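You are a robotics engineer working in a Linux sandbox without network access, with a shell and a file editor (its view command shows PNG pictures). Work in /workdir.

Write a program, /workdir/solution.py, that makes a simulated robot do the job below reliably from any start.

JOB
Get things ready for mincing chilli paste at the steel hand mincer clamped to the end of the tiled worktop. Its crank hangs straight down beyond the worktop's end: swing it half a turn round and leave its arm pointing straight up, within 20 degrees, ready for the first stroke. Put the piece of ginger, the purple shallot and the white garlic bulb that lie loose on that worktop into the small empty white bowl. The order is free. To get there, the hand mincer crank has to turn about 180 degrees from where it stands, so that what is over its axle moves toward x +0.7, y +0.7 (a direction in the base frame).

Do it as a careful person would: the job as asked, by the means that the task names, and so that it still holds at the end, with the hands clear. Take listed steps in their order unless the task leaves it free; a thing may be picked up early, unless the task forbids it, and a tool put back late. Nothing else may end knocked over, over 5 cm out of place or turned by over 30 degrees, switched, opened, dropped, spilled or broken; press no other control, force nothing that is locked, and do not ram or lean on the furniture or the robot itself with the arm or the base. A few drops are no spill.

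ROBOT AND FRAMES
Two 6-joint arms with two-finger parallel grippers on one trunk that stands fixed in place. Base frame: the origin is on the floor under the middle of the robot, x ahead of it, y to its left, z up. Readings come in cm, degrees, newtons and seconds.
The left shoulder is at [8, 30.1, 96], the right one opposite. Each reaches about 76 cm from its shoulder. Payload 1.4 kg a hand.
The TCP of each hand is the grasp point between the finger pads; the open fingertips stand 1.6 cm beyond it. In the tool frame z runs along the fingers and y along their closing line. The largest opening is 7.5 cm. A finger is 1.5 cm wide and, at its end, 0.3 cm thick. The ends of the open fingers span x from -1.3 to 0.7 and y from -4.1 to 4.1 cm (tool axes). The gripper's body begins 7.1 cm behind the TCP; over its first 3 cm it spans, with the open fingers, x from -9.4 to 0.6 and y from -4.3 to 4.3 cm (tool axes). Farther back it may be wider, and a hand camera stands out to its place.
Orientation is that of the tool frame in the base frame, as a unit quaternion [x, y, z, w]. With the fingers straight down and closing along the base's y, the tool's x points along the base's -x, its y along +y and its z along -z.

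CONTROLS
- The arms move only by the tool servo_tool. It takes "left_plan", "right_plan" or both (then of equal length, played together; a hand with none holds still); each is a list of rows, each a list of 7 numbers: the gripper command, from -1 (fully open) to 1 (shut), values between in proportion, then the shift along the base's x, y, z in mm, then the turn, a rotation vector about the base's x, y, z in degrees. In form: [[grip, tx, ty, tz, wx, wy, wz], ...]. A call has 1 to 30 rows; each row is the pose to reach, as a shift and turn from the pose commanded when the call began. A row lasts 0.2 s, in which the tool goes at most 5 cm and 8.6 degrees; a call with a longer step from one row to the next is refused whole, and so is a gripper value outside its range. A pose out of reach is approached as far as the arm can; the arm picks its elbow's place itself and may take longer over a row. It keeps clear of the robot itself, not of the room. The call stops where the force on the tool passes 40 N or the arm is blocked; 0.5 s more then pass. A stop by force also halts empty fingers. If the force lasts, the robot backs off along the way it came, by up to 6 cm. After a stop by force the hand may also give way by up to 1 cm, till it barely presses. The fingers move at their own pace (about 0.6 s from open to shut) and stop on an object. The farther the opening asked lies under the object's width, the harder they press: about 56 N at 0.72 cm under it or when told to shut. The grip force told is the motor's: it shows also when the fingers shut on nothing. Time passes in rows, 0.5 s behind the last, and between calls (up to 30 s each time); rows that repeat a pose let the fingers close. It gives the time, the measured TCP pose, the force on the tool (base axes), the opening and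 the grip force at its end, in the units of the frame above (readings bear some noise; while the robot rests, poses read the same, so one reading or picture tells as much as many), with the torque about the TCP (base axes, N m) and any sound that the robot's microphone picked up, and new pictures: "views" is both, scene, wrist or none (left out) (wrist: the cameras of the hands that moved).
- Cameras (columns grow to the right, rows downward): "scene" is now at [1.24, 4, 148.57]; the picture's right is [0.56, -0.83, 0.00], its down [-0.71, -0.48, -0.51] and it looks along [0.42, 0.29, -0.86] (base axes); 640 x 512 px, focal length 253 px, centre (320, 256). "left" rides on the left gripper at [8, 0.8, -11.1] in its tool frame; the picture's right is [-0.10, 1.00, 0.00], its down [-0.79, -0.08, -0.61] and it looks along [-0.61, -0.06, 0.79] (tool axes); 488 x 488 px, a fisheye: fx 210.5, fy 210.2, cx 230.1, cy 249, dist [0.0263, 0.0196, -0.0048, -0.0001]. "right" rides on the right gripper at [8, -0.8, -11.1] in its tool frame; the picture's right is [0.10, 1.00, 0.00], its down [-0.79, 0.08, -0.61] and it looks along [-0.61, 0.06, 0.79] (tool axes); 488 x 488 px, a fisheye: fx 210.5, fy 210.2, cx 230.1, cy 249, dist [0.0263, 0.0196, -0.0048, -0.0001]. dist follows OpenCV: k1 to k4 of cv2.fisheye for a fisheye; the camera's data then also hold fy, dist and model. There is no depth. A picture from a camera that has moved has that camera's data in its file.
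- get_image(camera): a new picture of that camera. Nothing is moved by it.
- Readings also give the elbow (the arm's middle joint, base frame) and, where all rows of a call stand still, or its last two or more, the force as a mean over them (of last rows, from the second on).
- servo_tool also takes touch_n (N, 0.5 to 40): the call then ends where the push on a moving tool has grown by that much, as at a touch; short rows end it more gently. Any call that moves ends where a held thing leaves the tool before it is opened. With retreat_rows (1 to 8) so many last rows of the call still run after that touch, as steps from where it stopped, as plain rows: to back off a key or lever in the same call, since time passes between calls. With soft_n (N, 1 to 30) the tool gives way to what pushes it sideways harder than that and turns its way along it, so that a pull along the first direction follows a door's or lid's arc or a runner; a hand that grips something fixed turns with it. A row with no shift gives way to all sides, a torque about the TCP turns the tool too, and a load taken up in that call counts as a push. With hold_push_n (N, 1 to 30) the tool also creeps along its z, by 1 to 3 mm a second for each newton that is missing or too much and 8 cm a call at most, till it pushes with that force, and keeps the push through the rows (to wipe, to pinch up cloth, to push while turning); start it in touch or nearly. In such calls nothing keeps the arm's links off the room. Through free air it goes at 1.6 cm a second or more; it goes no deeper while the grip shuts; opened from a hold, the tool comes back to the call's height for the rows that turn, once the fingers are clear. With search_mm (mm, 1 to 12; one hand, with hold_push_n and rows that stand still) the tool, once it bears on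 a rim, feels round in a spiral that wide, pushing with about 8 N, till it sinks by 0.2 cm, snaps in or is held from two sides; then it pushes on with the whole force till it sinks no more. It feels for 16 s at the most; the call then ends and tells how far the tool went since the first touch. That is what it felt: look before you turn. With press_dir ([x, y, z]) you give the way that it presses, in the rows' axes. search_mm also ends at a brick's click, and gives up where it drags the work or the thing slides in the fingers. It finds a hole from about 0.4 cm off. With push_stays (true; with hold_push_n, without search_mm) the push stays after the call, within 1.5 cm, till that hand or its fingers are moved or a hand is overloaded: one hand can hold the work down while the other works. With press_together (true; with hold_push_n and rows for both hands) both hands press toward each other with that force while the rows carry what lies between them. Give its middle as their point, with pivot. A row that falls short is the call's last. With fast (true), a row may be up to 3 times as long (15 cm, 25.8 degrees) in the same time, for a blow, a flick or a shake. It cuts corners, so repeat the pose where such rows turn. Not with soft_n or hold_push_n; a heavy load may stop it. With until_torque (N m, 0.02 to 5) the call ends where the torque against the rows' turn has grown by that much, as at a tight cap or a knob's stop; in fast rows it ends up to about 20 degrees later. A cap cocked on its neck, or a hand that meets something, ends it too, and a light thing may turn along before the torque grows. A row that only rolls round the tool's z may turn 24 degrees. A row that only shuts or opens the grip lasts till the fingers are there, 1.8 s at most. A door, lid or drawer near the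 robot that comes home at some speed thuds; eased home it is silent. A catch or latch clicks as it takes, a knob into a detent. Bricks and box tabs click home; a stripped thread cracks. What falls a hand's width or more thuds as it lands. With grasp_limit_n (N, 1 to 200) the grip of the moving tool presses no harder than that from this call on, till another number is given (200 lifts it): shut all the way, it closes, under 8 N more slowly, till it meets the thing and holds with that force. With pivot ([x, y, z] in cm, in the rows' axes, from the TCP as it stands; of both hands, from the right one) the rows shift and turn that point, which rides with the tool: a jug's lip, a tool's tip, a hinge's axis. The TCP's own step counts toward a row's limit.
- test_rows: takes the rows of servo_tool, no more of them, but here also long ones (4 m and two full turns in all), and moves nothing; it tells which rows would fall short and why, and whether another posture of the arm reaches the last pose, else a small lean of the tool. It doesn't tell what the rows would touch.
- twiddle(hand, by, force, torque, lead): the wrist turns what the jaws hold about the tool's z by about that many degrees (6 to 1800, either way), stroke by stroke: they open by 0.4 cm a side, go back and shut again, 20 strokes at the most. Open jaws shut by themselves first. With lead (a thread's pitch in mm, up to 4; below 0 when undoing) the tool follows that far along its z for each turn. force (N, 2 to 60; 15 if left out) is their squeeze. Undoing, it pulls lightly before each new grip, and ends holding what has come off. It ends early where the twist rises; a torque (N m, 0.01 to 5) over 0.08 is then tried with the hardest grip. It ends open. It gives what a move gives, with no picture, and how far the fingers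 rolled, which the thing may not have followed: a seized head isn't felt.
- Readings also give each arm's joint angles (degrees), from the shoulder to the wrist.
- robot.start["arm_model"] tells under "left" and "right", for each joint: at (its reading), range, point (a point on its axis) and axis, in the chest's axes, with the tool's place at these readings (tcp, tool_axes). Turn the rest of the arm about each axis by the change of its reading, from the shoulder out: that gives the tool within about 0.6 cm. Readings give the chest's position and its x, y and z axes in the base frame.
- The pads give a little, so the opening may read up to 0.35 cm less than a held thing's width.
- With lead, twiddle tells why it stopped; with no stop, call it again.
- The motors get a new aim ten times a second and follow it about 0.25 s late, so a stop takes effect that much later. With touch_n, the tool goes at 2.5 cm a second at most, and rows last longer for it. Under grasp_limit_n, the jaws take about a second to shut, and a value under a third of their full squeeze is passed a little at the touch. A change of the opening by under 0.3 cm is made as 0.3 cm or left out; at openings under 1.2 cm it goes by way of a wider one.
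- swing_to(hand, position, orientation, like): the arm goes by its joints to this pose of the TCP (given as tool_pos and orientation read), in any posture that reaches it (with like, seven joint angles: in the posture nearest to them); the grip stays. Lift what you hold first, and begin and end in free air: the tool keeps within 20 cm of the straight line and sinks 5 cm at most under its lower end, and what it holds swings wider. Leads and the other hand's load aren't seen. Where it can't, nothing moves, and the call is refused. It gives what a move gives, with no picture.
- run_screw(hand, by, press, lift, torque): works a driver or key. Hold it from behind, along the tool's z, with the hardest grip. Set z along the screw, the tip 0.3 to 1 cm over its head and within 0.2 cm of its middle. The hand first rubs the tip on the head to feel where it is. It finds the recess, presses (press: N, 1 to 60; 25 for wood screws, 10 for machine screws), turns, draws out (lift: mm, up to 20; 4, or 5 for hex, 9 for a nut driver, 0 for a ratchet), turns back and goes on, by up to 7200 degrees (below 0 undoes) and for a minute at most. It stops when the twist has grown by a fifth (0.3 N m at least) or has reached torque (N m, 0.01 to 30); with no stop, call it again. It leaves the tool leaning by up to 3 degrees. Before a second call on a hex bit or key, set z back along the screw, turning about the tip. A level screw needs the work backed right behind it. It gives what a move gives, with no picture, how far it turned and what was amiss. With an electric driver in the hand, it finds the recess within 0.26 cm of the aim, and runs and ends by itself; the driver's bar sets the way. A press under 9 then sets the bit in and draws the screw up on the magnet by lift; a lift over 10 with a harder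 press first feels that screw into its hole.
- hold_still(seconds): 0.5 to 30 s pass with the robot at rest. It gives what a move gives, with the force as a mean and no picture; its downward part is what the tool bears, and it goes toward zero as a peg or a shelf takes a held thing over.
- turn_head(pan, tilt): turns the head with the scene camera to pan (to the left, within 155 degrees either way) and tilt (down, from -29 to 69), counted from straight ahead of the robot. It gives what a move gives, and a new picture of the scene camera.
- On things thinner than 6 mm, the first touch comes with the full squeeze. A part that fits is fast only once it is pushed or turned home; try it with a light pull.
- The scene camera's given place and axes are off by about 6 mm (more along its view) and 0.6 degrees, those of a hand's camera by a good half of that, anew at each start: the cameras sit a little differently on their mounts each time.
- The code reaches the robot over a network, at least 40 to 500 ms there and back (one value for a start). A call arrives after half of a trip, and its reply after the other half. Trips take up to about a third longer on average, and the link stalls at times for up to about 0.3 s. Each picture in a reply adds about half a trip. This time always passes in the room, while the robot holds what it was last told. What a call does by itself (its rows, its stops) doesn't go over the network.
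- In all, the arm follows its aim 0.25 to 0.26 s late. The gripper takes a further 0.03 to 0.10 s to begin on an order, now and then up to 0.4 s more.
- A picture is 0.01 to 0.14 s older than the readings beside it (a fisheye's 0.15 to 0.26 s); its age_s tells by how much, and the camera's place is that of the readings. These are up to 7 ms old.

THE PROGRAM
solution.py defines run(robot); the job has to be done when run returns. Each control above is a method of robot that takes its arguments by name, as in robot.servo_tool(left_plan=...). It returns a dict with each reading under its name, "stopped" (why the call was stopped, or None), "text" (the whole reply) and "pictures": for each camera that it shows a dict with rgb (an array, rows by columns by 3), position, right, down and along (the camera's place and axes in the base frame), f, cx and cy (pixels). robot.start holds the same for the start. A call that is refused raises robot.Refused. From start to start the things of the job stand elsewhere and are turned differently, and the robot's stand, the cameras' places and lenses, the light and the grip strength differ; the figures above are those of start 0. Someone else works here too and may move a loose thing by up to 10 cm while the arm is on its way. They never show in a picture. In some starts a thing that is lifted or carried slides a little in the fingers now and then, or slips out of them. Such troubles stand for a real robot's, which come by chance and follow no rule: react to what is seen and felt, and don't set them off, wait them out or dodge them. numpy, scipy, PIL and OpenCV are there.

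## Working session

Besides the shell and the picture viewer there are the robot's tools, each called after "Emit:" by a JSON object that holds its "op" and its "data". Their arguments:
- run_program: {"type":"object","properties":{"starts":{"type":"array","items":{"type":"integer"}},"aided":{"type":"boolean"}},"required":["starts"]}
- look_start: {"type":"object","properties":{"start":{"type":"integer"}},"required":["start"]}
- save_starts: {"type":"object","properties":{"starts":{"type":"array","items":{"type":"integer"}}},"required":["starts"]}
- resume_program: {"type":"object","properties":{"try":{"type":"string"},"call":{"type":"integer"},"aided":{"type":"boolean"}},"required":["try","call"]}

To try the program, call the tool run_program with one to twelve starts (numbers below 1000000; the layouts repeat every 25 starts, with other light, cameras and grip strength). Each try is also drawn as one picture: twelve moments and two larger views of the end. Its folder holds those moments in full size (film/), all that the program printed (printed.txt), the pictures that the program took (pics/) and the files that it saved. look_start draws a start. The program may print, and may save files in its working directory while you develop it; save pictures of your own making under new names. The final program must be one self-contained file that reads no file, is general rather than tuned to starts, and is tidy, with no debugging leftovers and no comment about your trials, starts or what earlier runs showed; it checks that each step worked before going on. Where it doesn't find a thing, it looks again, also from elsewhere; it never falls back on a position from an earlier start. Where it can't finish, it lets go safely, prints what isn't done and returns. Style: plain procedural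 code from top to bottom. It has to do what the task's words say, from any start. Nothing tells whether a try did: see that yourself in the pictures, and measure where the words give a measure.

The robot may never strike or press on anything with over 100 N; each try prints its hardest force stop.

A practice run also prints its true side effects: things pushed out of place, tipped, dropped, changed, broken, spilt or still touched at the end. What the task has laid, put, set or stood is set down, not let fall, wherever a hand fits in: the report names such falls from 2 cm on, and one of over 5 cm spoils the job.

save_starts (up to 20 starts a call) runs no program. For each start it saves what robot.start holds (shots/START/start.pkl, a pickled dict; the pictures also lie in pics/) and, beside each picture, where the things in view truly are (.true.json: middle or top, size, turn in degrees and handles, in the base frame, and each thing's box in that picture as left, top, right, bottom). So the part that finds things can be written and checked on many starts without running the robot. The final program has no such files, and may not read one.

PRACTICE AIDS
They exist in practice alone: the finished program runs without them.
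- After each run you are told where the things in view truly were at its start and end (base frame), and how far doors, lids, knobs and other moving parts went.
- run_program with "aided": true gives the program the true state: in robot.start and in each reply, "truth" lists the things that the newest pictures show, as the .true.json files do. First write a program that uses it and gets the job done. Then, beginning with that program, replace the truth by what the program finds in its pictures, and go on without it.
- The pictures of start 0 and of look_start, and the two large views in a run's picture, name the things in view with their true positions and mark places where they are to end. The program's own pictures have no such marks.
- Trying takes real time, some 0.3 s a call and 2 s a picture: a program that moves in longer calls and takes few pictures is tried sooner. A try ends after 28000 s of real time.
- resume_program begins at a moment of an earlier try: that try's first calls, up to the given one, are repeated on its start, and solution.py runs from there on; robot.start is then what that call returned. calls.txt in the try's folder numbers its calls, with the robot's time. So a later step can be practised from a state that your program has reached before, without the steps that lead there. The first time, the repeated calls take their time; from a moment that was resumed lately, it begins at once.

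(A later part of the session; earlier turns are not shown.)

Emit:
{"op": "run_program", "data": {"starts": [110000,121201,132402,143603,154804,166005,177206,188407,199608,210809,222010,233211]}}

```text
start 110000: the program ran to its end; ended at 266 s after 160 calls; force stops 0; side effects: none; picture: runs/050_start110000/film.png
truly, at the start (base frame, cm): hand mincer crank middle [58.4, 53.3, 79.6], turned to 0.0 degrees (shut 0.0, open 360.0); ginger middle [40.6, 16.4, 75.2], turned -30.0 degrees; sauce bowl middle [57.4, 4.9, 76.7], turned -162.0 degrees; shallot middle [41.3, 3.8, 75.4], turned 162.0 degrees; garlic middle [46.1, -2.3, 75.8], turned -40.0 degrees; chilli middle [53.2, 28.5, 74.5], turned 165.0 degrees; chilli middle [53.6, 33.8, 74.4], turned 6.0 degrees; chilli middle [58.5, 38.0, 74.5], turned -109.0 degrees; chilli middle [63.1, 27.2, 75.2], turned -150.0 degrees; chilli middle [65.6, 26.3, 75.3], turned 40.0 degrees; plastic dish middle [65.8, 24.7, 75.0], turned -135.0 degrees; chilli middle [66.4, 23.7, 75.3], turned -131.0 degrees
truly, at the end (base frame, cm): hand mincer crank middle [58.4, 53.3, 97.3], turned to 180.1 degrees (shut 0.0, open 360.0); ginger middle [58.7, 5.3, 76.7], turned 97.0 degrees; sauce bowl middle [57.4, 4.9, 76.7], turned -162.0 degrees; shallot middle [57.4, 1.3, 77.8], turned 165.0 degrees; garlic middle [54.8, 4.5, 77.3], turned -104.0 degrees; chilli middle [53.6, 33.8, 74.4], turned 6.0 degrees; chilli middle [53.2, 28.5, 74.5], turned 165.0 degrees; chilli middle [58.5, 38.0, 74.5], turned -109.0 degrees; chilli middle [65.6, 26.3, 75.3], turned 40.0 degrees; plastic dish middle [65.8, 24.7, 75.0], turned -135.0 degrees; chilli middle [66.4, 23.7, 75.3], turned -131.0 degrees
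truly, parts that move: hand mincer crank turns from 0 (shut) to 360 (open) degrees: 0 at the start, 0 to 180.1 on the way, 180.1 at the end

start 121201: the program ran to its end; ended at 290 s after 160 calls; force stops 0; side effects: none; picture: runs/050_start121201/film.png
truly, at the start (base frame, cm): hand mincer crank middle [61.9, 49.8, 79.6], turned to 0.0 degrees (shut 0.0, open 360.0); ginger middle [49.4, 15.3, 75.2], turned 72.0 degrees; sauce bowl middle [60.9, 0.6, 76.7], turned 31.0 degrees; shallot middle [52.4, 7.7, 75.4], turned -179.0 degrees; garlic middle [45.2, 3.7, 75.8], turned 37.0 degrees; chilli middle [56.8, 24.9, 74.5], turned 165.0 degrees; chilli middle [57.1, 30.3, 74.4], turned 6.0 degrees; chilli middle [62.0, 34.5, 74.5], turned -109.0 degrees
truly, at the end (base frame, cm): hand mincer crank middle [61.8, 49.6, 97.3], turned to 178.5 degrees (shut 0.0, open 360.0); ginger middle [63.3, 0.6, 76.8], turned 88.0 degrees; sauce bowl middle [61.3, 0.5, 76.7], turned 32.0 degrees; shallot middle [60.3, -2.3, 76.7], turned 41.0 degrees; garlic middle [58.6, 0.9, 77.3], turned -131.0 degrees; chilli middle [57.1, 30.3, 74.4], turned 6.0 degrees; chilli middle [56.8, 24.9, 74.5], turned 165.0 degrees; chilli middle [62.0, 34.5, 74.5], turned -109.0 degrees; chilli middle [66.7, 23.7, 75.2], turned -150.0 degrees
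truly, parts that move: hand mincer crank turns from 0 (shut) to 360 (open) degrees: 0 at the start, 0 to 178.5 on the way, 178.5 at the end

start 132402: the program ran to its end; ended at 260 s after 164 calls; force stops 0; side effects: none; picture: runs/050_start132402/film.png
truly, at the start (base frame, cm): hand mincer crank middle [58.4, 53.3, 79.6], turned to 0.0 degrees (shut 0.0, open 360.0); ginger middle [46.9, 16.1, 75.2], turned -159.0 degrees; sauce bowl middle [59.9, -4.4, 76.7], turned 65.0 degrees; shallot middle [40.3, 9.9, 75.4], turned 96.0 degrees; garlic middle [46.2, 1.1, 75.8], turned -27.0 degrees; chilli middle [53.2, 28.5, 74.5], turned 165.0 degrees; chilli middle [53.6, 33.8, 74.4], turned 6.0 degrees; chilli middle [58.5, 38.0, 74.5], turned -109.0 degrees; chilli middle [63.1, 27.2, 75.2], turned -150.0 degrees
truly, at the end (base frame, cm): hand mincer crank middle [58.2, 53.2, 97.3], turned to 178.6 degrees (shut 0.0, open 360.0); ginger middle [58.4, -5.0, 76.7], turned -116.0 degrees; sauce bowl middle [59.6, -5.3, 76.7], turned 55.0 degrees; shallot middle [59.9, -8.3, 76.9], turned -142.0 degrees; garlic middle [62.2, -5.8, 77.4], turned -25.0 degrees; chilli middle [53.6, 33.8, 74.4], turned 6.0 degrees; chilli middle [53.2, 28.5, 74.5], turned 165.0 degrees; chilli middle [58.5, 38.0, 74.5], turned -109.0 degrees; chilli middle [63.1, 27.2, 75.2], turned -150.0 degrees; chilli middle [65.6, 26.3, 75.3], turned 40.0 degrees; plastic dish middle [65.8, 24.8, 75.0], turned -135.0 degrees
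truly, parts that move: hand mincer crank turns from 0 (shut) to 360 (open) degrees: 0 at the start, 0 to 178.6 on the way, 178.6 at the end

start 143603: the program ran to its end; ended at 286 s after 159 calls; force stops 0; side effects: none; picture: runs/050_start143603/film.png
truly, at the start (base frame, cm): hand mincer crank middle [58.4, 53.3, 79.6], turned to 0.0 degrees (shut 0.0, open 360.0); ginger middle [42.4, 12.6, 75.2], turned 55.0 degrees; sauce bowl middle [62.8, 2.8, 76.7], turned 128.0 degrees; shallot middle [37.1, 5.7, 75.4], turned 77.0 degrees; garlic middle [45.0, 3.2, 75.8], turned 81.0 degrees; chilli middle [53.2, 28.5, 74.5], turned 165.0 degrees; chilli middle [53.6, 33.8, 74.4], turned 6.0 degrees; chilli middle [58.5, 38.0, 74.5], turned -109.0 degrees; chilli middle [63.1, 27.2, 75.2], turned -150.0 degrees
truly, at the end (base frame, cm): hand mincer crank middle [58.4, 53.3, 97.3], turned to 179.9 degrees (shut 0.0, open 360.0); ginger middle [64.0, 1.9, 76.7], turned -133.0 degrees; sauce bowl middle [62.8, 2.8, 76.7], turned 128.0 degrees; shallot middle [64.2, 5.9, 77.2], turned 175.0 degrees; garlic middle [61.1, 4.3, 77.3], turned 28.0 degrees; chilli middle [53.6, 33.8, 74.4], turned 6.0 degrees; chilli middle [53.2, 28.5, 74.5], turned 165.0 degrees; chilli middle [58.5, 38.0, 74.5], turned -109.0 degrees; chilli middle [63.1, 27.2, 75.2], turned -150.0 degrees; chilli middle [65.6, 26.3, 75.3], turned 40.0 degrees; plastic dish middle [65.8, 24.7, 75.0], turned -135.0 degrees; chilli middle [66.4, 23.7, 75.3], turned -131.0 degrees
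truly, parts that move: hand mincer crank turns from 0 (shut) to 360 (open) degrees: 0 at the start, 0 to 179.9 on the way, 179.9 at the end

start 154804: the program ran to its end; ended at 252 s after 153 calls; force stops 0; side effects: none; picture: runs/050_start154804/film.png
truly, at the start (base frame, cm): hand mincer crank middle [61.9, 49.8, 79.6], turned to 0.0 degrees (shut 0.0, open 360.0); ginger middle [47.2, 14.8, 75.2], turned -111.0 degrees; sauce bowl middle [57.3, -4.3, 76.7], turned 102.0 degrees; shallot middle [50.8, 9.3, 75.4], turned 115.0 degrees; garlic middle [42.3, 3.3, 75.8], turned 114.0 degrees; chilli middle [57.1, 30.3, 74.4], turned 6.0 degrees; chilli middle [56.8, 24.9, 74.5], turned 165.0 degrees; chilli middle [62.0, 34.5, 74.5], turned -109.0 degrees; chilli middle [66.7, 23.7, 75.2], turned -150.0 degrees; chilli middle [69.1, 22.8, 75.3], turned 40.0 degrees
truly, at the end (base frame, cm): hand mincer crank middle [61.8, 49.6, 97.3], turned to 178.5 degrees (shut 0.0, open 360.0); ginger middle [59.6, -4.6, 76.9], turned -98.0 degrees; sauce bowl middle [57.4, -4.3, 76.7], turned 100.0 degrees; shallot middle [57.1, -1.9, 76.9], turned 169.0 degrees; garlic middle [54.8, -4.9, 77.4], turned -38.0 degrees; chilli middle [57.1, 30.3, 74.4], turned 6.0 degrees; chilli middle [56.8, 24.9, 74.5], turned 165.0 degrees; chilli middle [62.0, 34.5, 74.5], turned -109.0 degrees; chilli middle [66.7, 23.7, 75.2], turned -150.0 degrees
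truly, parts that move: hand mincer crank turns from 0 (shut) to 360 (open) degrees: 0 at the start, 0 to 178.5 on the way, 178.5 at the end

start 166005: the program ran to its end; ended at 233 s after 155 calls; force stops 0; side effects: none; picture: runs/050_start166005/film.png
truly, at the start (base frame, cm): hand mincer crank middle [58.4, 53.3, 79.6], turned to 0.0 degrees (shut 0.0, open 360.0); ginger middle [45.0, 20.6, 75.2], turned -80.0 degrees; sauce bowl middle [51.3, 8.3, 76.7], turned -121.0 degrees; shallot middle [38.5, 4.9, 75.4], turned 128.0 degrees; garlic middle [54.0, -3.8, 75.8], turned 137.0 degrees; chilli middle [53.2, 28.5, 74.5], turned 165.0 degrees; chilli middle [53.6, 33.8, 74.4], turned 6.0 degrees; chilli middle [58.5, 38.0, 74.5], turned -109.0 degrees
truly, at the end (base frame, cm): hand mincer crank middle [58.4, 53.3, 97.3], turned to 179.6 degrees (shut 0.0, open 360.0); ginger middle [60.4, 6.0, 76.7], turned -96.0 degrees; sauce bowl middle [59.0, 6.3, 76.7], turned -122.0 degrees; shallot middle [58.3, 9.7, 77.8], turned 53.0 degrees; garlic middle [56.5, 5.5, 77.2], turned 126.0 degrees; chilli middle [53.6, 33.8, 74.4], turned 6.0 degrees; chilli middle [53.2, 28.5, 74.5], turned 165.0 degrees; chilli middle [58.5, 38.0, 74.5], turned -109.0 degrees; chilli middle [63.1, 27.2, 75.2], turned -150.0 degrees; chilli middle [65.6, 26.3, 75.3], turned 40.0 degrees; plastic dish middle [65.8, 24.7, 75.0], turned -135.0 degrees; chilli middle [66.4, 23.7, 75.3], turned -131.0 degrees
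truly, parts that move: hand mincer crank turns from 0 (shut) to 360 (open) degrees: 0 at the start, 0 to 179.6 on the way, 179.6 at the end

start 177206: the program ran to its end; ended at 294 s after 155 calls; force stops 0; side effects: none; picture: runs/050_start177206/film.png
truly, at the start (base frame, cm): hand mincer crank middle [61.9, 49.8, 79.6], turned to 0.0 degrees (shut 0.0, open 360.0); ginger middle [49.0, 12.7, 75.2], turned 157.0 degrees; sauce bowl middle [64.6, -1.8, 76.7], turned -163.0 degrees; shallot middle [53.9, 6.5, 75.4], turned -77.0 degrees; garlic middle [45.7, 2.8, 75.8], turned -11.0 degrees; chilli middle [56.8, 24.9, 74.5], turned 165.0 degrees; chilli middle [57.1, 30.3, 74.4], turned 6.0 degrees; chilli middle [62.0, 34.5, 74.5], turned -109.0 degrees
truly, at the end (base frame, cm): hand mincer crank middle [61.9, 49.7, 97.3], turned to 179.4 degrees (shut 0.0, open 360.0); ginger middle [66.6, -1.5, 76.9], turned 93.0 degrees; sauce bowl middle [64.6, -1.8, 76.7], turned -163.0 degrees; shallot middle [64.3, -4.9, 76.9], turned 96.0 degrees; garlic middle [61.9, -1.5, 77.3], turned 113.0 degrees; chilli middle [57.1, 30.3, 74.4], turned 6.0 degrees; chilli middle [56.8, 24.9, 74.5], turned 165.0 degrees; chilli middle [62.0, 34.5, 74.5], turned -109.0 degrees
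truly, parts that move: hand mincer crank turns from 0 (shut) to 360 (open) degrees: 0 at the start, 0 to 179.4 on the way, 179.4 at the end

start 188407: the program ran to its end; ended at 255 s after 152 calls; force stops 0; side effects: none; picture: runs/050_start188407/film.png
truly, at the start (base frame, cm): hand mincer crank middle [61.9, 49.8, 79.6], turned to 0.0 degrees (shut 0.0, open 360.0); ginger middle [51.8, 17.5, 75.2], turned 103.0 degrees; sauce bowl middle [57.7, -9.6, 76.7], turned 39.0 degrees; shallot middle [47.2, -2.4, 75.4], turned 54.0 degrees; garlic middle [49.9, 5.7, 75.8], turned 87.0 degrees; chilli middle [56.8, 24.9, 74.5], turned 165.0 degrees; chilli middle [57.1, 30.3, 74.4], turned 6.0 degrees; chilli middle [62.0, 34.5, 74.5], turned -109.0 degrees
truly, at the end (base frame, cm): hand mincer crank middle [61.9, 49.7, 97.3], turned to 179.5 degrees (shut 0.0, open 360.0); ginger middle [58.8, -10.3, 76.7], turned 49.0 degrees; sauce bowl middle [57.7, -9.6, 76.7], turned 39.0 degrees; shallot middle [54.7, -10.5, 76.9], turned -14.0 degrees; garlic middle [56.8, -7.2, 77.4], turned 14.0 degrees; chilli middle [57.1, 30.3, 74.4], turned 6.0 degrees; chilli middle [56.8, 24.9, 74.5], turned 165.0 degrees; chilli middle [62.0, 34.5, 74.5], turned -109.0 degrees
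truly, parts that move: hand mincer crank turns from 0 (shut) to 360 (open) degrees: 0 at the start, 0 to 179.5 on the way, 179.5 at the end

start 199608: the program ran to its end; ended at 262 s after 156 calls; force stops 0; side effects: none; picture: runs/050_start199608/film.png
truly, at the start (base frame, cm): hand mincer crank middle [61.9, 49.8, 79.6], turned to 0.0 degrees (shut 0.0, open 360.0); ginger middle [43.2, 12.0, 75.2], turned -127.0 degrees; sauce bowl middle [60.9, 3.6, 76.7], turned 50.0 degrees; shallot middle [48.6, 9.2, 75.4], turned -71.0 degrees; garlic middle [48.6, -1.1, 75.8], turned 167.0 degrees; chilli middle [57.1, 30.3, 74.4], turned 6.0 degrees; chilli middle [56.8, 24.9, 74.5], turned 165.0 degrees; chilli middle [62.0, 34.5, 74.5], turned -109.0 degrees
truly, at the end (base frame, cm): hand mincer crank middle [61.9, 49.7, 97.3], turned to 179.4 degrees (shut 0.0, open 360.0); ginger middle [63.2, 3.7, 76.9], turned 84.0 degrees; sauce bowl middle [61.1, 3.7, 76.7], turned 52.0 degrees; shallot middle [59.9, 0.9, 76.8], turned -125.0 degrees; garlic middle [58.6, 3.8, 77.3], turned -110.0 degrees; chilli middle [57.1, 30.3, 74.4], turned 6.0 degrees; chilli middle [56.8, 24.9, 74.5], turned 165.0 degrees; chilli middle [62.0, 34.5, 74.5], turned -109.0 degrees
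truly, parts that move: hand mincer crank turns from 0 (shut) to 360 (open) degrees: 0 at the start, 0 to 179.4 on the way, 179.4 at the end

start 210809: the program ran to its end; ended at 234 s after 152 calls; force stops 0; side effects: none; picture: runs/050_start210809/film.png
truly, at the start (base frame, cm): hand mincer crank middle [61.9, 49.8, 79.6], turned to 0.0 degrees (shut 0.0, open 360.0); ginger middle [49.0, 15.5, 75.2], turned 174.0 degrees; sauce bowl middle [61.0, -0.8, 76.7], turned 80.0 degrees; shallot middle [39.3, 7.6, 75.4], turned 99.0 degrees; garlic middle [44.9, 0.5, 75.8], turned 108.0 degrees; chilli middle [56.8, 24.9, 74.5], turned 165.0 degrees; chilli middle [57.1, 30.3, 74.4], turned 6.0 degrees; chilli middle [62.0, 34.5, 74.5], turned -109.0 degrees; chilli middle [66.7, 23.7, 75.2], turned -150.0 degrees
truly, at the end (base frame, cm): hand mincer crank middle [61.9, 49.7, 97.3], turned to 179.6 degrees (shut 0.0, open 360.0); ginger middle [61.8, -0.4, 76.7], turned -89.0 degrees; sauce bowl middle [60.9, -0.8, 76.7], turned 80.0 degrees; shallot middle [60.3, -4.4, 77.8], turned -12.0 degrees; garlic middle [58.3, -0.9, 77.5], turned 81.0 degrees; chilli middle [57.1, 30.3, 74.4], turned 6.0 degrees; chilli middle [56.8, 24.9, 74.5], turned 165.0 degrees; chilli middle [62.0, 34.5, 74.5], turned -109.0 degrees
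truly, parts that move: hand mincer crank turns from 0 (shut) to 360 (open) degrees: 0 at the start, 0 to 179.6 on the way, 179.6 at the end

start 222010: the program ran to its end; ended at 257 s after 152 calls; force stops 0; side effects: none; picture: runs/050_start222010/film.png
truly, at the start (base frame, cm): hand mincer crank middle [65.5, 53.3, 79.6], turned to 0.0 degrees (shut 0.0, open 360.0); ginger middle [58.2, 13.5, 75.2], turned 138.0 degrees; sauce bowl middle [67.0, -1.2, 76.7], turned 110.0 degrees; shallot middle [49.3, 12.4, 75.4], turned 89.0 degrees; garlic middle [43.2, 6.7, 75.8], turned -143.0 degrees; chilli middle [60.3, 28.5, 74.5], turned 165.0 degrees; chilli middle [60.7, 33.8, 74.4], turned 6.0 degrees
truly, at the end (base frame, cm): hand mincer crank middle [65.3, 53.1, 97.3], turned to 178.2 degrees (shut 0.0, open 360.0); ginger middle [67.7, -3.2, 76.9], turned -163.0 degrees; sauce bowl middle [67.0, -1.2, 76.7], turned 110.0 degrees; shallot middle [64.3, -0.7, 76.6], turned 146.0 degrees; garlic middle [67.6, 1.1, 77.3], turned -172.0 degrees; chilli middle [60.7, 33.8, 74.4], turned 6.0 degrees; chilli middle [60.3, 28.5, 74.5], turned 165.0 degrees; chilli middle [65.6, 38.0, 74.5], turned -109.0 degrees
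truly, parts that move: hand mincer crank turns from 0 (shut) to 360 (open) degrees: 0 at the start, 0 to 178.3 on the way, 178.2 at the end

start 233211: the program ran to its end; ended at 225 s after 154 calls; force stops 0; side effects: none; picture: runs/050_start233211/film.png
truly, at the start (base frame, cm): hand mincer crank middle [65.5, 53.3, 79.6], turned to 0.0 degrees (shut 0.0, open 360.0); ginger middle [54.1, 21.1, 75.2], turned -153.0 degrees; sauce bowl middle [65.0, 2.6, 76.7], turned -155.0 degrees; shallot middle [47.9, 13.7, 75.4], turned -14.0 degrees; garlic middle [46.2, 5.9, 75.8], turned 85.0 degrees; chilli middle [60.3, 28.5, 74.5], turned 165.0 degrees; chilli middle [60.7, 33.8, 74.4], turned 6.0 degrees
truly, at the end (base frame, cm): hand mincer crank middle [65.4, 53.3, 97.3], turned to 179.5 degrees (shut 0.0, open 360.0); ginger middle [66.7, 2.6, 76.8], turned 87.0 degrees; sauce bowl middle [65.0, 2.7, 76.7], turned -156.0 degrees; shallot middle [63.1, 4.8, 76.7], turned -100.0 degrees; garlic middle [63.3, 0.7, 77.4], turned 11.0 degrees; chilli middle [60.7, 33.8, 74.4], turned 6.0 degrees; chilli middle [60.3, 28.5, 74.5], turned 165.0 degrees; chilli middle [65.6, 38.0, 74.5], turned -109.0 degrees
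truly, parts that move: hand mincer crank turns from 0 (shut) to 360 (open) degrees: 0 at the start, 0 to 179.5 on the way, 179.5 at the end
```

Emit:
{"op": "run_program", "data": {"starts": [244412,255613,266814,278015,289216,300417,311618,322819,334020,345221,356422,367623]}}

```text
start 244412: the program ran to its end; ended at 278 s after 171 calls; force stops 0; side effects: none; picture: runs/051_start244412/film.png
truly, at the start (base frame, cm): hand mincer crank middle [69.0, 49.8, 79.6], turned to 0.0 degrees (shut 0.0, open 360.0); ginger middle [56.3, 13.6, 75.2], turned 91.0 degrees; sauce bowl middle [66.5, 1.1, 76.7], turned -123.0 degrees; shallot middle [47.3, 7.1, 75.4], turned 137.0 degrees; garlic middle [56.9, -6.6, 75.8], turned -155.0 degrees; chilli middle [63.8, 24.9, 74.5], turned 165.0 degrees; chilli middle [64.2, 30.3, 74.4], turned 6.0 degrees
truly, at the end (base frame, cm): hand mincer crank middle [68.7, 49.5, 97.3], turned to 177.1 degrees (shut 0.0, open 360.0); ginger middle [68.5, -0.4, 76.8], turned 54.0 degrees; sauce bowl middle [66.9, 0.9, 76.7], turned -125.0 degrees; shallot middle [67.8, 3.6, 76.7], turned -99.0 degrees; garlic middle [64.7, 2.4, 77.4], turned -150.0 degrees; chilli middle [64.2, 30.3, 74.4], turned 6.0 degrees; chilli middle [63.8, 24.9, 74.5], turned 165.0 degrees
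truly, parts that move: hand mincer crank turns from 0 (shut) to 360 (open) degrees: 0 at the start, 0 to 177.1 on the way, 177.1 at the end; dry goods cupboard left door turns from 0 (shut) to 105 (open) degrees: 0 at the start, 0 to 0 on the way, 0 at the end

start 255613: the program ran to its end; ended at 255 s after 156 calls; force stops 0; side effects: none; picture: runs/051_start255613/film.png
truly, at the start (base frame, cm): hand mincer crank middle [61.9, 49.8, 79.6], turned to 0.0 degrees (shut 0.0, open 360.0); ginger middle [51.8, 16.3, 75.2], turned -166.0 degrees; sauce bowl middle [63.1, -4.7, 76.7], turned 173.0 degrees; shallot middle [46.1, 8.4, 75.4], turned 34.0 degrees; garlic middle [48.1, -1.3, 75.8], turned 46.0 degrees; chilli middle [56.8, 24.9, 74.5], turned 165.0 degrees; chilli middle [57.1, 30.3, 74.4], turned 6.0 degrees; chilli middle [62.0, 34.5, 74.5], turned -109.0 degrees
truly, at the end (base frame, cm): hand mincer crank middle [61.8, 49.7, 97.3], turned to 178.9 degrees (shut 0.0, open 360.0); ginger middle [63.0, -6.7, 76.7], turned -170.0 degrees; sauce bowl middle [62.8, -4.9, 76.7], turned 173.0 degrees; shallot middle [60.1, -4.1, 76.7], turned 59.0 degrees; garlic middle [64.2, -2.9, 77.3], turned -29.0 degrees; chilli middle [57.1, 30.3, 74.4], turned 6.0 degrees; chilli middle [56.8, 24.9, 74.5], turned 165.0 degrees; chilli middle [62.0, 34.5, 74.5], turned -109.0 degrees
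truly, parts that move: hand mincer crank turns from 0 (shut) to 360 (open) degrees: 0 at the start, 0 to 178.9 on the way, 178.9 at the end

start 266814: the program ran to its end; ended at 257 s after 164 calls; force stops 0; side effects: none; picture: runs/051_start266814/film.png
truly, at the start (base frame, cm): hand mincer crank middle [69.0, 49.8, 79.6], turned to 0.0 degrees (shut 0.0, open 360.0); ginger middle [49.1, 5.4, 75.2], turned -140.0 degrees; sauce bowl middle [67.7, 0.2, 76.7], turned 123.0 degrees; shallot middle [61.6, 11.8, 75.4], turned 80.0 degrees; garlic middle [58.2, -7.4, 75.8], turned -87.0 degrees; chilli middle [64.2, 30.3, 74.4], turned 6.0 degrees; chilli middle [63.8, 24.9, 74.5], turned 165.0 degrees; chilli middle [69.1, 34.5, 74.5], turned -109.0 degrees
truly, at the end (base frame, cm): hand mincer crank middle [69.0, 49.8, 97.3], turned to 179.8 degrees (shut 0.0, open 360.0); ginger middle [67.9, 1.6, 76.7], turned 165.0 degrees; sauce bowl middle [67.7, 0.3, 76.7], turned 123.0 degrees; shallot middle [64.7, -0.5, 76.7], turned 109.0 degrees; garlic middle [67.7, -2.5, 77.3], turned -146.0 degrees; chilli middle [64.2, 30.3, 74.4], turned 6.0 degrees; chilli middle [63.8, 24.9, 74.5], turned 165.0 degrees
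truly, parts that move: hand mincer crank turns from 0 (shut) to 360 (open) degrees: 0 at the start, 0 to 179.8 on the way, 179.8 at the end

start 278015: the program ran to its end; ended at 241 s after 151 calls; force stops 0; side effects: none; picture: runs/051_start278015/film.png
truly, at the start (base frame, cm): hand mincer crank middle [61.9, 49.8, 79.6], turned to 0.0 degrees (shut 0.0, open 360.0); ginger middle [50.7, 13.0, 75.2], turned 27.0 degrees; sauce bowl middle [58.9, -6.3, 76.7], turned 130.0 degrees; shallot middle [53.5, 5.2, 75.4], turned 31.0 degrees; garlic middle [39.6, 3.5, 75.8], turned -39.0 degrees; chilli middle [57.1, 30.3, 74.4], turned 6.0 degrees; chilli middle [56.8, 24.9, 74.5], turned 165.0 degrees; chilli middle [62.0, 34.5, 74.5], turned -109.0 degrees; chilli middle [66.7, 23.7, 75.2], turned -150.0 degrees; chilli middle [69.1, 22.8, 75.3], turned 40.0 degrees
truly, at the end (base frame, cm): hand mincer crank middle [61.9, 49.7, 97.3], turned to 179.4 degrees (shut 0.0, open 360.0); ginger middle [60.3, -6.5, 76.7], turned 83.0 degrees; sauce bowl middle [58.9, -6.3, 76.7], turned 130.0 degrees; shallot middle [58.6, -2.8, 77.8], turned -50.0 degrees; garlic middle [56.4, -7.0, 77.3], turned -96.0 degrees; chilli middle [57.1, 30.3, 74.4], turned 6.0 degrees; chilli middle [56.8, 24.9, 74.5], turned 165.0 degrees; chilli middle [62.0, 34.5, 74.5], turned -109.0 degrees
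truly, parts that move: hand mincer crank turns from 0 (shut) to 360 (open) degrees: 0 at the start, 0 to 179.4 on the way, 179.4 at the end

start 289216: the program ran to its end; ended at 247 s after 152 calls; force stops 0; side effects: none; picture: runs/051_start289216/film.png
truly, at the start (base frame, cm): hand mincer crank middle [61.9, 49.8, 79.6], turned to 0.0 degrees (shut 0.0, open 360.0); ginger middle [54.4, 14.4, 75.2], turned 118.0 degrees; sauce bowl middle [60.0, -6.6, 76.7], turned 140.0 degrees; shallot middle [48.5, 8.5, 75.4], turned 48.0 degrees; garlic middle [54.7, 3.4, 75.8], turned -179.0 degrees; chilli middle [56.8, 24.9, 74.5], turned 165.0 degrees; chilli middle [57.1, 30.3, 74.4], turned 6.0 degrees; chilli middle [62.0, 34.5, 74.5], turned -109.0 degrees; chilli middle [66.7, 23.7, 75.2], turned -150.0 degrees
truly, at the end (base frame, cm): hand mincer crank middle [61.8, 49.7, 97.3], turned to 179.1 degrees (shut 0.0, open 360.0); ginger middle [60.1, -7.8, 76.7], turned -162.0 degrees; sauce bowl middle [60.0, -6.6, 76.7], turned 140.0 degrees; shallot middle [56.8, -6.1, 77.3], turned 15.0 degrees; garlic middle [59.6, -4.1, 77.3], turned -165.0 degrees; chilli middle [57.1, 30.3, 74.4], turned 6.0 degrees; chilli middle [56.8, 24.9, 74.5], turned 165.0 degrees; chilli middle [62.0, 34.5, 74.5], turned -109.0 degrees
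truly, parts that move: hand mincer crank turns from 0 (shut) to 360 (open) degrees: 0 at the start, 0 to 179.1 on the way, 179.1 at the end

start 300417: the program ran to its end; ended at 220 s after 150 calls; force stops 0; side effects: none; picture: runs/051_start300417/film.png
truly, at the start (base frame, cm): hand mincer crank middle [61.9, 56.9, 79.6], turned to 0.0 degrees (shut 0.0, open 360.0); ginger middle [47.7, 20.0, 75.2], turned -13.0 degrees; sauce bowl middle [66.8, 4.1, 76.7], turned -142.0 degrees; shallot middle [39.8, 11.4, 75.4], turned -138.0 degrees; garlic middle [45.7, 6.6, 75.8], turned -27.0 degrees; chilli middle [56.8, 32.0, 74.5], turned 165.0 degrees; chilli middle [57.1, 37.3, 74.4], turned 6.0 degrees; chilli middle [62.0, 41.5, 74.5], turned -109.0 degrees
truly, at the end (base frame, cm): hand mincer crank middle [61.9, 56.8, 97.3], turned to 179.5 degrees (shut 0.0, open 360.0); ginger middle [68.6, 3.0, 76.9], turned 56.0 degrees; sauce bowl middle [66.8, 4.2, 76.7], turned -143.0 degrees; shallot middle [64.5, 2.1, 76.7], turned 12.0 degrees; garlic middle [66.5, 6.9, 77.3], turned 175.0 degrees; chilli middle [57.1, 37.3, 74.4], turned 6.0 degrees; chilli middle [56.8, 32.0, 74.5], turned 165.0 degrees; chilli middle [62.0, 41.5, 74.5], turned -109.0 degrees; chilli middle [66.7, 30.7, 75.2], turned -150.0 degrees
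truly, parts that move: hand mincer crank turns from 0 (shut) to 360 (open) degrees: 0 at the start, 0 to 179.5 on the way, 179.5 at the end

start 311618: the program ran to its end; ended at 226 s after 156 calls; force stops 0; side effects: none; picture: runs/051_start311618/film.png
truly, at the start (base frame, cm): hand mincer crank middle [58.4, 53.3, 79.6], turned to 0.0 degrees (shut 0.0, open 360.0); ginger middle [44.3, 19.2, 75.2], turned -47.0 degrees; sauce bowl middle [58.3, 6.0, 76.7], turned -63.0 degrees; shallot middle [41.5, 14.5, 75.4], turned 114.0 degrees; garlic middle [47.2, -0.8, 75.8], turned 142.0 degrees; chilli middle [53.6, 33.8, 74.4], turned 6.0 degrees; chilli middle [53.2, 28.5, 74.5], turned 165.0 degrees; chilli middle [58.5, 38.0, 74.5], turned -109.0 degrees; chilli middle [63.1, 27.2, 75.2], turned -150.0 degrees
truly, at the end (base frame, cm): hand mincer crank middle [58.4, 53.3, 97.3], turned to 180.1 degrees (shut 0.0, open 360.0); ginger middle [59.2, 5.7, 76.7], turned -83.0 degrees; sauce bowl middle [58.2, 5.9, 76.7], turned -61.0 degrees; shallot middle [57.3, 9.2, 78.1], turned 37.0 degrees; garlic middle [55.5, 5.6, 77.4], turned -73.0 degrees; chilli middle [53.6, 33.8, 74.4], turned 6.0 degrees; chilli middle [53.2, 28.5, 74.5], turned 165.0 degrees; chilli middle [58.5, 38.0, 74.5], turned -109.0 degrees; chilli middle [63.1, 27.2, 75.2], turned -150.0 degrees; chilli middle [65.6, 26.3, 75.3], turned 40.0 degrees; plastic dish middle [65.8, 24.7, 75.0], turned -135.0 degrees; chilli middle [66.4, 23.7, 75.3], turned -131.0 degrees
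truly, parts that move: hand mincer crank turns from 0 (shut) to 360 (open) degrees: 0 at the start, 0 to 180.1 on the way, 180.1 at the end

start 322819: the program ran to its end; ended at 235 s after 157 calls; force stops 0; side effects: none; picture: runs/051_start322819/film.png
truly, at the start (base frame, cm): hand mincer crank middle [61.9, 56.9, 79.6], turned to 0.0 degrees (shut 0.0, open 360.0); ginger middle [52.9, 22.3, 75.2], turned 126.0 degrees; sauce bowl middle [59.6, 5.3, 76.7], turned -135.0 degrees; shallot middle [48.9, 16.8, 75.4], turned 130.0 degrees; garlic middle [42.9, 8.6, 75.8], turned -133.0 degrees; chilli middle [56.8, 32.0, 74.5], turned 165.0 degrees; chilli middle [57.1, 37.3, 74.4], turned 6.0 degrees; chilli middle [62.0, 41.5, 74.5], turned -109.0 degrees
truly, at the end (base frame, cm): hand mincer crank middle [61.8, 56.7, 97.3], turned to 179.0 degrees (shut 0.0, open 360.0); ginger middle [61.3, 5.6, 76.7], turned 98.0 degrees; sauce bowl middle [59.6, 5.3, 76.7], turned -135.0 degrees; shallot middle [57.9, 7.7, 76.8], turned 37.0 degrees; garlic middle [57.3, 4.2, 77.3], turned -105.0 degrees; chilli middle [57.1, 37.3, 74.4], turned 6.0 degrees; chilli middle [56.8, 32.0, 74.5], turned 165.0 degrees; chilli middle [62.0, 41.5, 74.5], turned -109.0 degrees
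truly, parts that move: hand mincer crank turns from 0 (shut) to 360 (open) degrees: 0 at the start, 0 to 179 on the way, 179 at the end

start 334020: the program ran to its end; ended at 264 s after 161 calls; force stops 0; side effects: none; picture: runs/051_start334020/film.png
truly, at the start (base frame, cm): hand mincer crank middle [61.9, 49.8, 79.6], turned to 0.0 degrees (shut 0.0, open 360.0); ginger middle [48.2, 13.4, 75.2], turned 156.0 degrees; sauce bowl middle [58.7, 4.9, 76.7], turned -135.0 degrees; shallot middle [39.7, 3.7, 75.4], turned -134.0 degrees; garlic middle [54.6, -4.9, 75.8], turned -53.0 degrees; chilli middle [56.8, 24.9, 74.5], turned 165.0 degrees; chilli middle [57.1, 30.3, 74.4], turned 6.0 degrees; chilli middle [62.0, 34.5, 74.5], turned -109.0 degrees; chilli middle [66.7, 23.7, 75.2], turned -150.0 degrees
truly, at the end (base frame, cm): hand mincer crank middle [61.7, 49.6, 97.3], turned to 177.9 degrees (shut 0.0, open 360.0); ginger middle [59.8, 4.8, 76.7], turned 103.0 degrees; sauce bowl middle [58.6, 4.9, 76.7], turned -137.0 degrees; shallot middle [57.5, 2.0, 76.7], turned 68.0 degrees; garlic middle [56.1, 5.2, 77.3], turned -77.0 degrees; chilli middle [57.1, 30.3, 74.4], turned 6.0 degrees; chilli middle [56.8, 24.9, 74.5], turned 165.0 degrees; chilli middle [62.0, 34.5, 74.5], turned -109.0 degrees
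truly, parts that move: hand mincer crank turns from 0 (shut) to 360 (open) degrees: 0 at the start, 0 to 177.9 on the way, 177.9 at the end

start 345221: the program ran to its end; ended at 244 s after 160 calls; force stops 0; side effects: none; picture: runs/051_start345221/film.png
truly, at the start (base frame, cm): hand mincer crank middle [58.4, 53.3, 79.6], turned to 0.0 degrees (shut 0.0, open 360.0); ginger middle [43.8, 15.6, 75.2], turned -143.0 degrees; sauce bowl middle [58.9, 2.6, 76.7], turned 30.0 degrees; shallot middle [51.8, 14.1, 75.4], turned 124.0 degrees; garlic middle [48.4, 7.3, 75.8], turned 136.0 degrees; chilli middle [53.6, 33.8, 74.4], turned 6.0 degrees; chilli middle [53.2, 28.5, 74.5], turned 165.0 degrees; chilli middle [58.5, 38.0, 74.5], turned -109.0 degrees
truly, at the end (base frame, cm): hand mincer crank middle [58.1, 53.1, 97.3], turned to 177.6 degrees (shut 0.0, open 360.0); ginger middle [59.6, 2.1, 76.7], turned -115.0 degrees; sauce bowl middle [58.9, 2.6, 76.7], turned 30.0 degrees; shallot middle [59.4, 6.1, 78.0], turned -92.0 degrees; garlic middle [56.7, 4.2, 77.4], turned 86.0 degrees; chilli middle [53.6, 33.8, 74.4], turned 6.0 degrees; chilli middle [53.2, 28.5, 74.5], turned 165.0 degrees; chilli middle [58.5, 38.0, 74.5], turned -109.0 degrees; chilli middle [63.1, 27.2, 75.2], turned -150.0 degrees; chilli middle [65.6, 26.3, 75.3], turned 40.0 degrees; plastic dish middle [65.8, 24.7, 75.0], turned -135.0 degrees; chilli middle [66.4, 23.7, 75.3], turned -131.0 degrees
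truly, parts that move: hand mincer crank turns from 0 (shut) to 360 (open) degrees: 0 at the start, 0 to 177.6 on the way, 177.6 at the end

start 356422: the program ran to its end; ended at 269 s after 160 calls; force stops 0; side effects: none; picture: runs/051_start356422/film.png
truly, at the start (base frame, cm): hand mincer crank middle [61.9, 49.8, 79.6], turned to 0.0 degrees (shut 0.0, open 360.0); ginger middle [50.8, 14.6, 75.2], turned 73.0 degrees; sauce bowl middle [63.1, -1.1, 76.7], turned -22.0 degrees; shallot middle [50.6, -4.5, 75.4], turned -7.0 degrees; garlic middle [42.8, 6.3, 75.8], turned 177.0 degrees; chilli middle [56.8, 24.9, 74.5], turned 165.0 degrees; chilli middle [57.1, 30.3, 74.4], turned 6.0 degrees
truly, at the end (base frame, cm): hand mincer crank middle [62.0, 49.9, 97.3], turned to 180.8 degrees (shut 0.0, open 360.0); ginger middle [64.0, -2.9, 76.7], turned -153.0 degrees; sauce bowl middle [63.2, -1.2, 76.7], turned -20.0 degrees; shallot middle [60.3, -0.8, 76.7], turned 102.0 degrees; garlic middle [64.6, 1.0, 77.3], turned 1.0 degrees; chilli middle [57.1, 30.3, 74.4], turned 6.0 degrees; chilli middle [56.8, 24.9, 74.5], turned 165.0 degrees; chilli middle [62.0, 34.5, 74.5], turned -109.0 degrees
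truly, parts that move: hand mincer crank turns from 0 (shut) to 360 (open) degrees: 0 at the start, 0 to 180.8 on the way, 180.8 at the end

start 367623: the program ran to its end; ended at 234 s after 162 calls; force stops 0; side effects: none; picture: runs/051_start367623/film.png
truly, at the start (base frame, cm): hand mincer crank middle [61.9, 49.8, 79.6], turned to 0.0 degrees (shut 0.0, open 360.0); ginger middle [48.0, 16.6, 75.2], turned 38.0 degrees; sauce bowl middle [66.5, -5.5, 76.7], turned -43.0 degrees; shallot middle [55.2, 6.8, 75.4], turned 52.0 degrees; garlic middle [42.1, 6.4, 75.8], turned -17.0 degrees; chilli middle [56.8, 24.9, 74.5], turned 165.0 degrees; chilli middle [57.1, 30.3, 74.4], turned 6.0 degrees; chilli middle [62.0, 34.5, 74.5], turned -109.0 degrees; chilli middle [66.7, 23.7, 75.2], turned -150.0 degrees
truly, at the end (base frame, cm): hand mincer crank middle [62.0, 49.8, 97.3], turned to 180.4 degrees (shut 0.0, open 360.0); ginger middle [67.8, -6.1, 76.7], turned 45.0 degrees; sauce bowl middle [66.6, -5.4, 76.7], turned -44.0 degrees; shallot middle [63.5, -7.1, 77.7], turned 43.0 degrees; garlic middle [65.5, -3.1, 77.3], turned -168.0 degrees; chilli middle [57.1, 30.3, 74.4], turned 6.0 degrees; chilli middle [56.8, 24.9, 74.5], turned 165.0 degrees; chilli middle [62.0, 34.5, 74.5], turned -109.0 degrees
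truly, parts that move: hand mincer crank turns from 0 (shut) to 360 (open) degrees: 0 at the start, 0 to 180.4 on the way, 180.4 at the end
```

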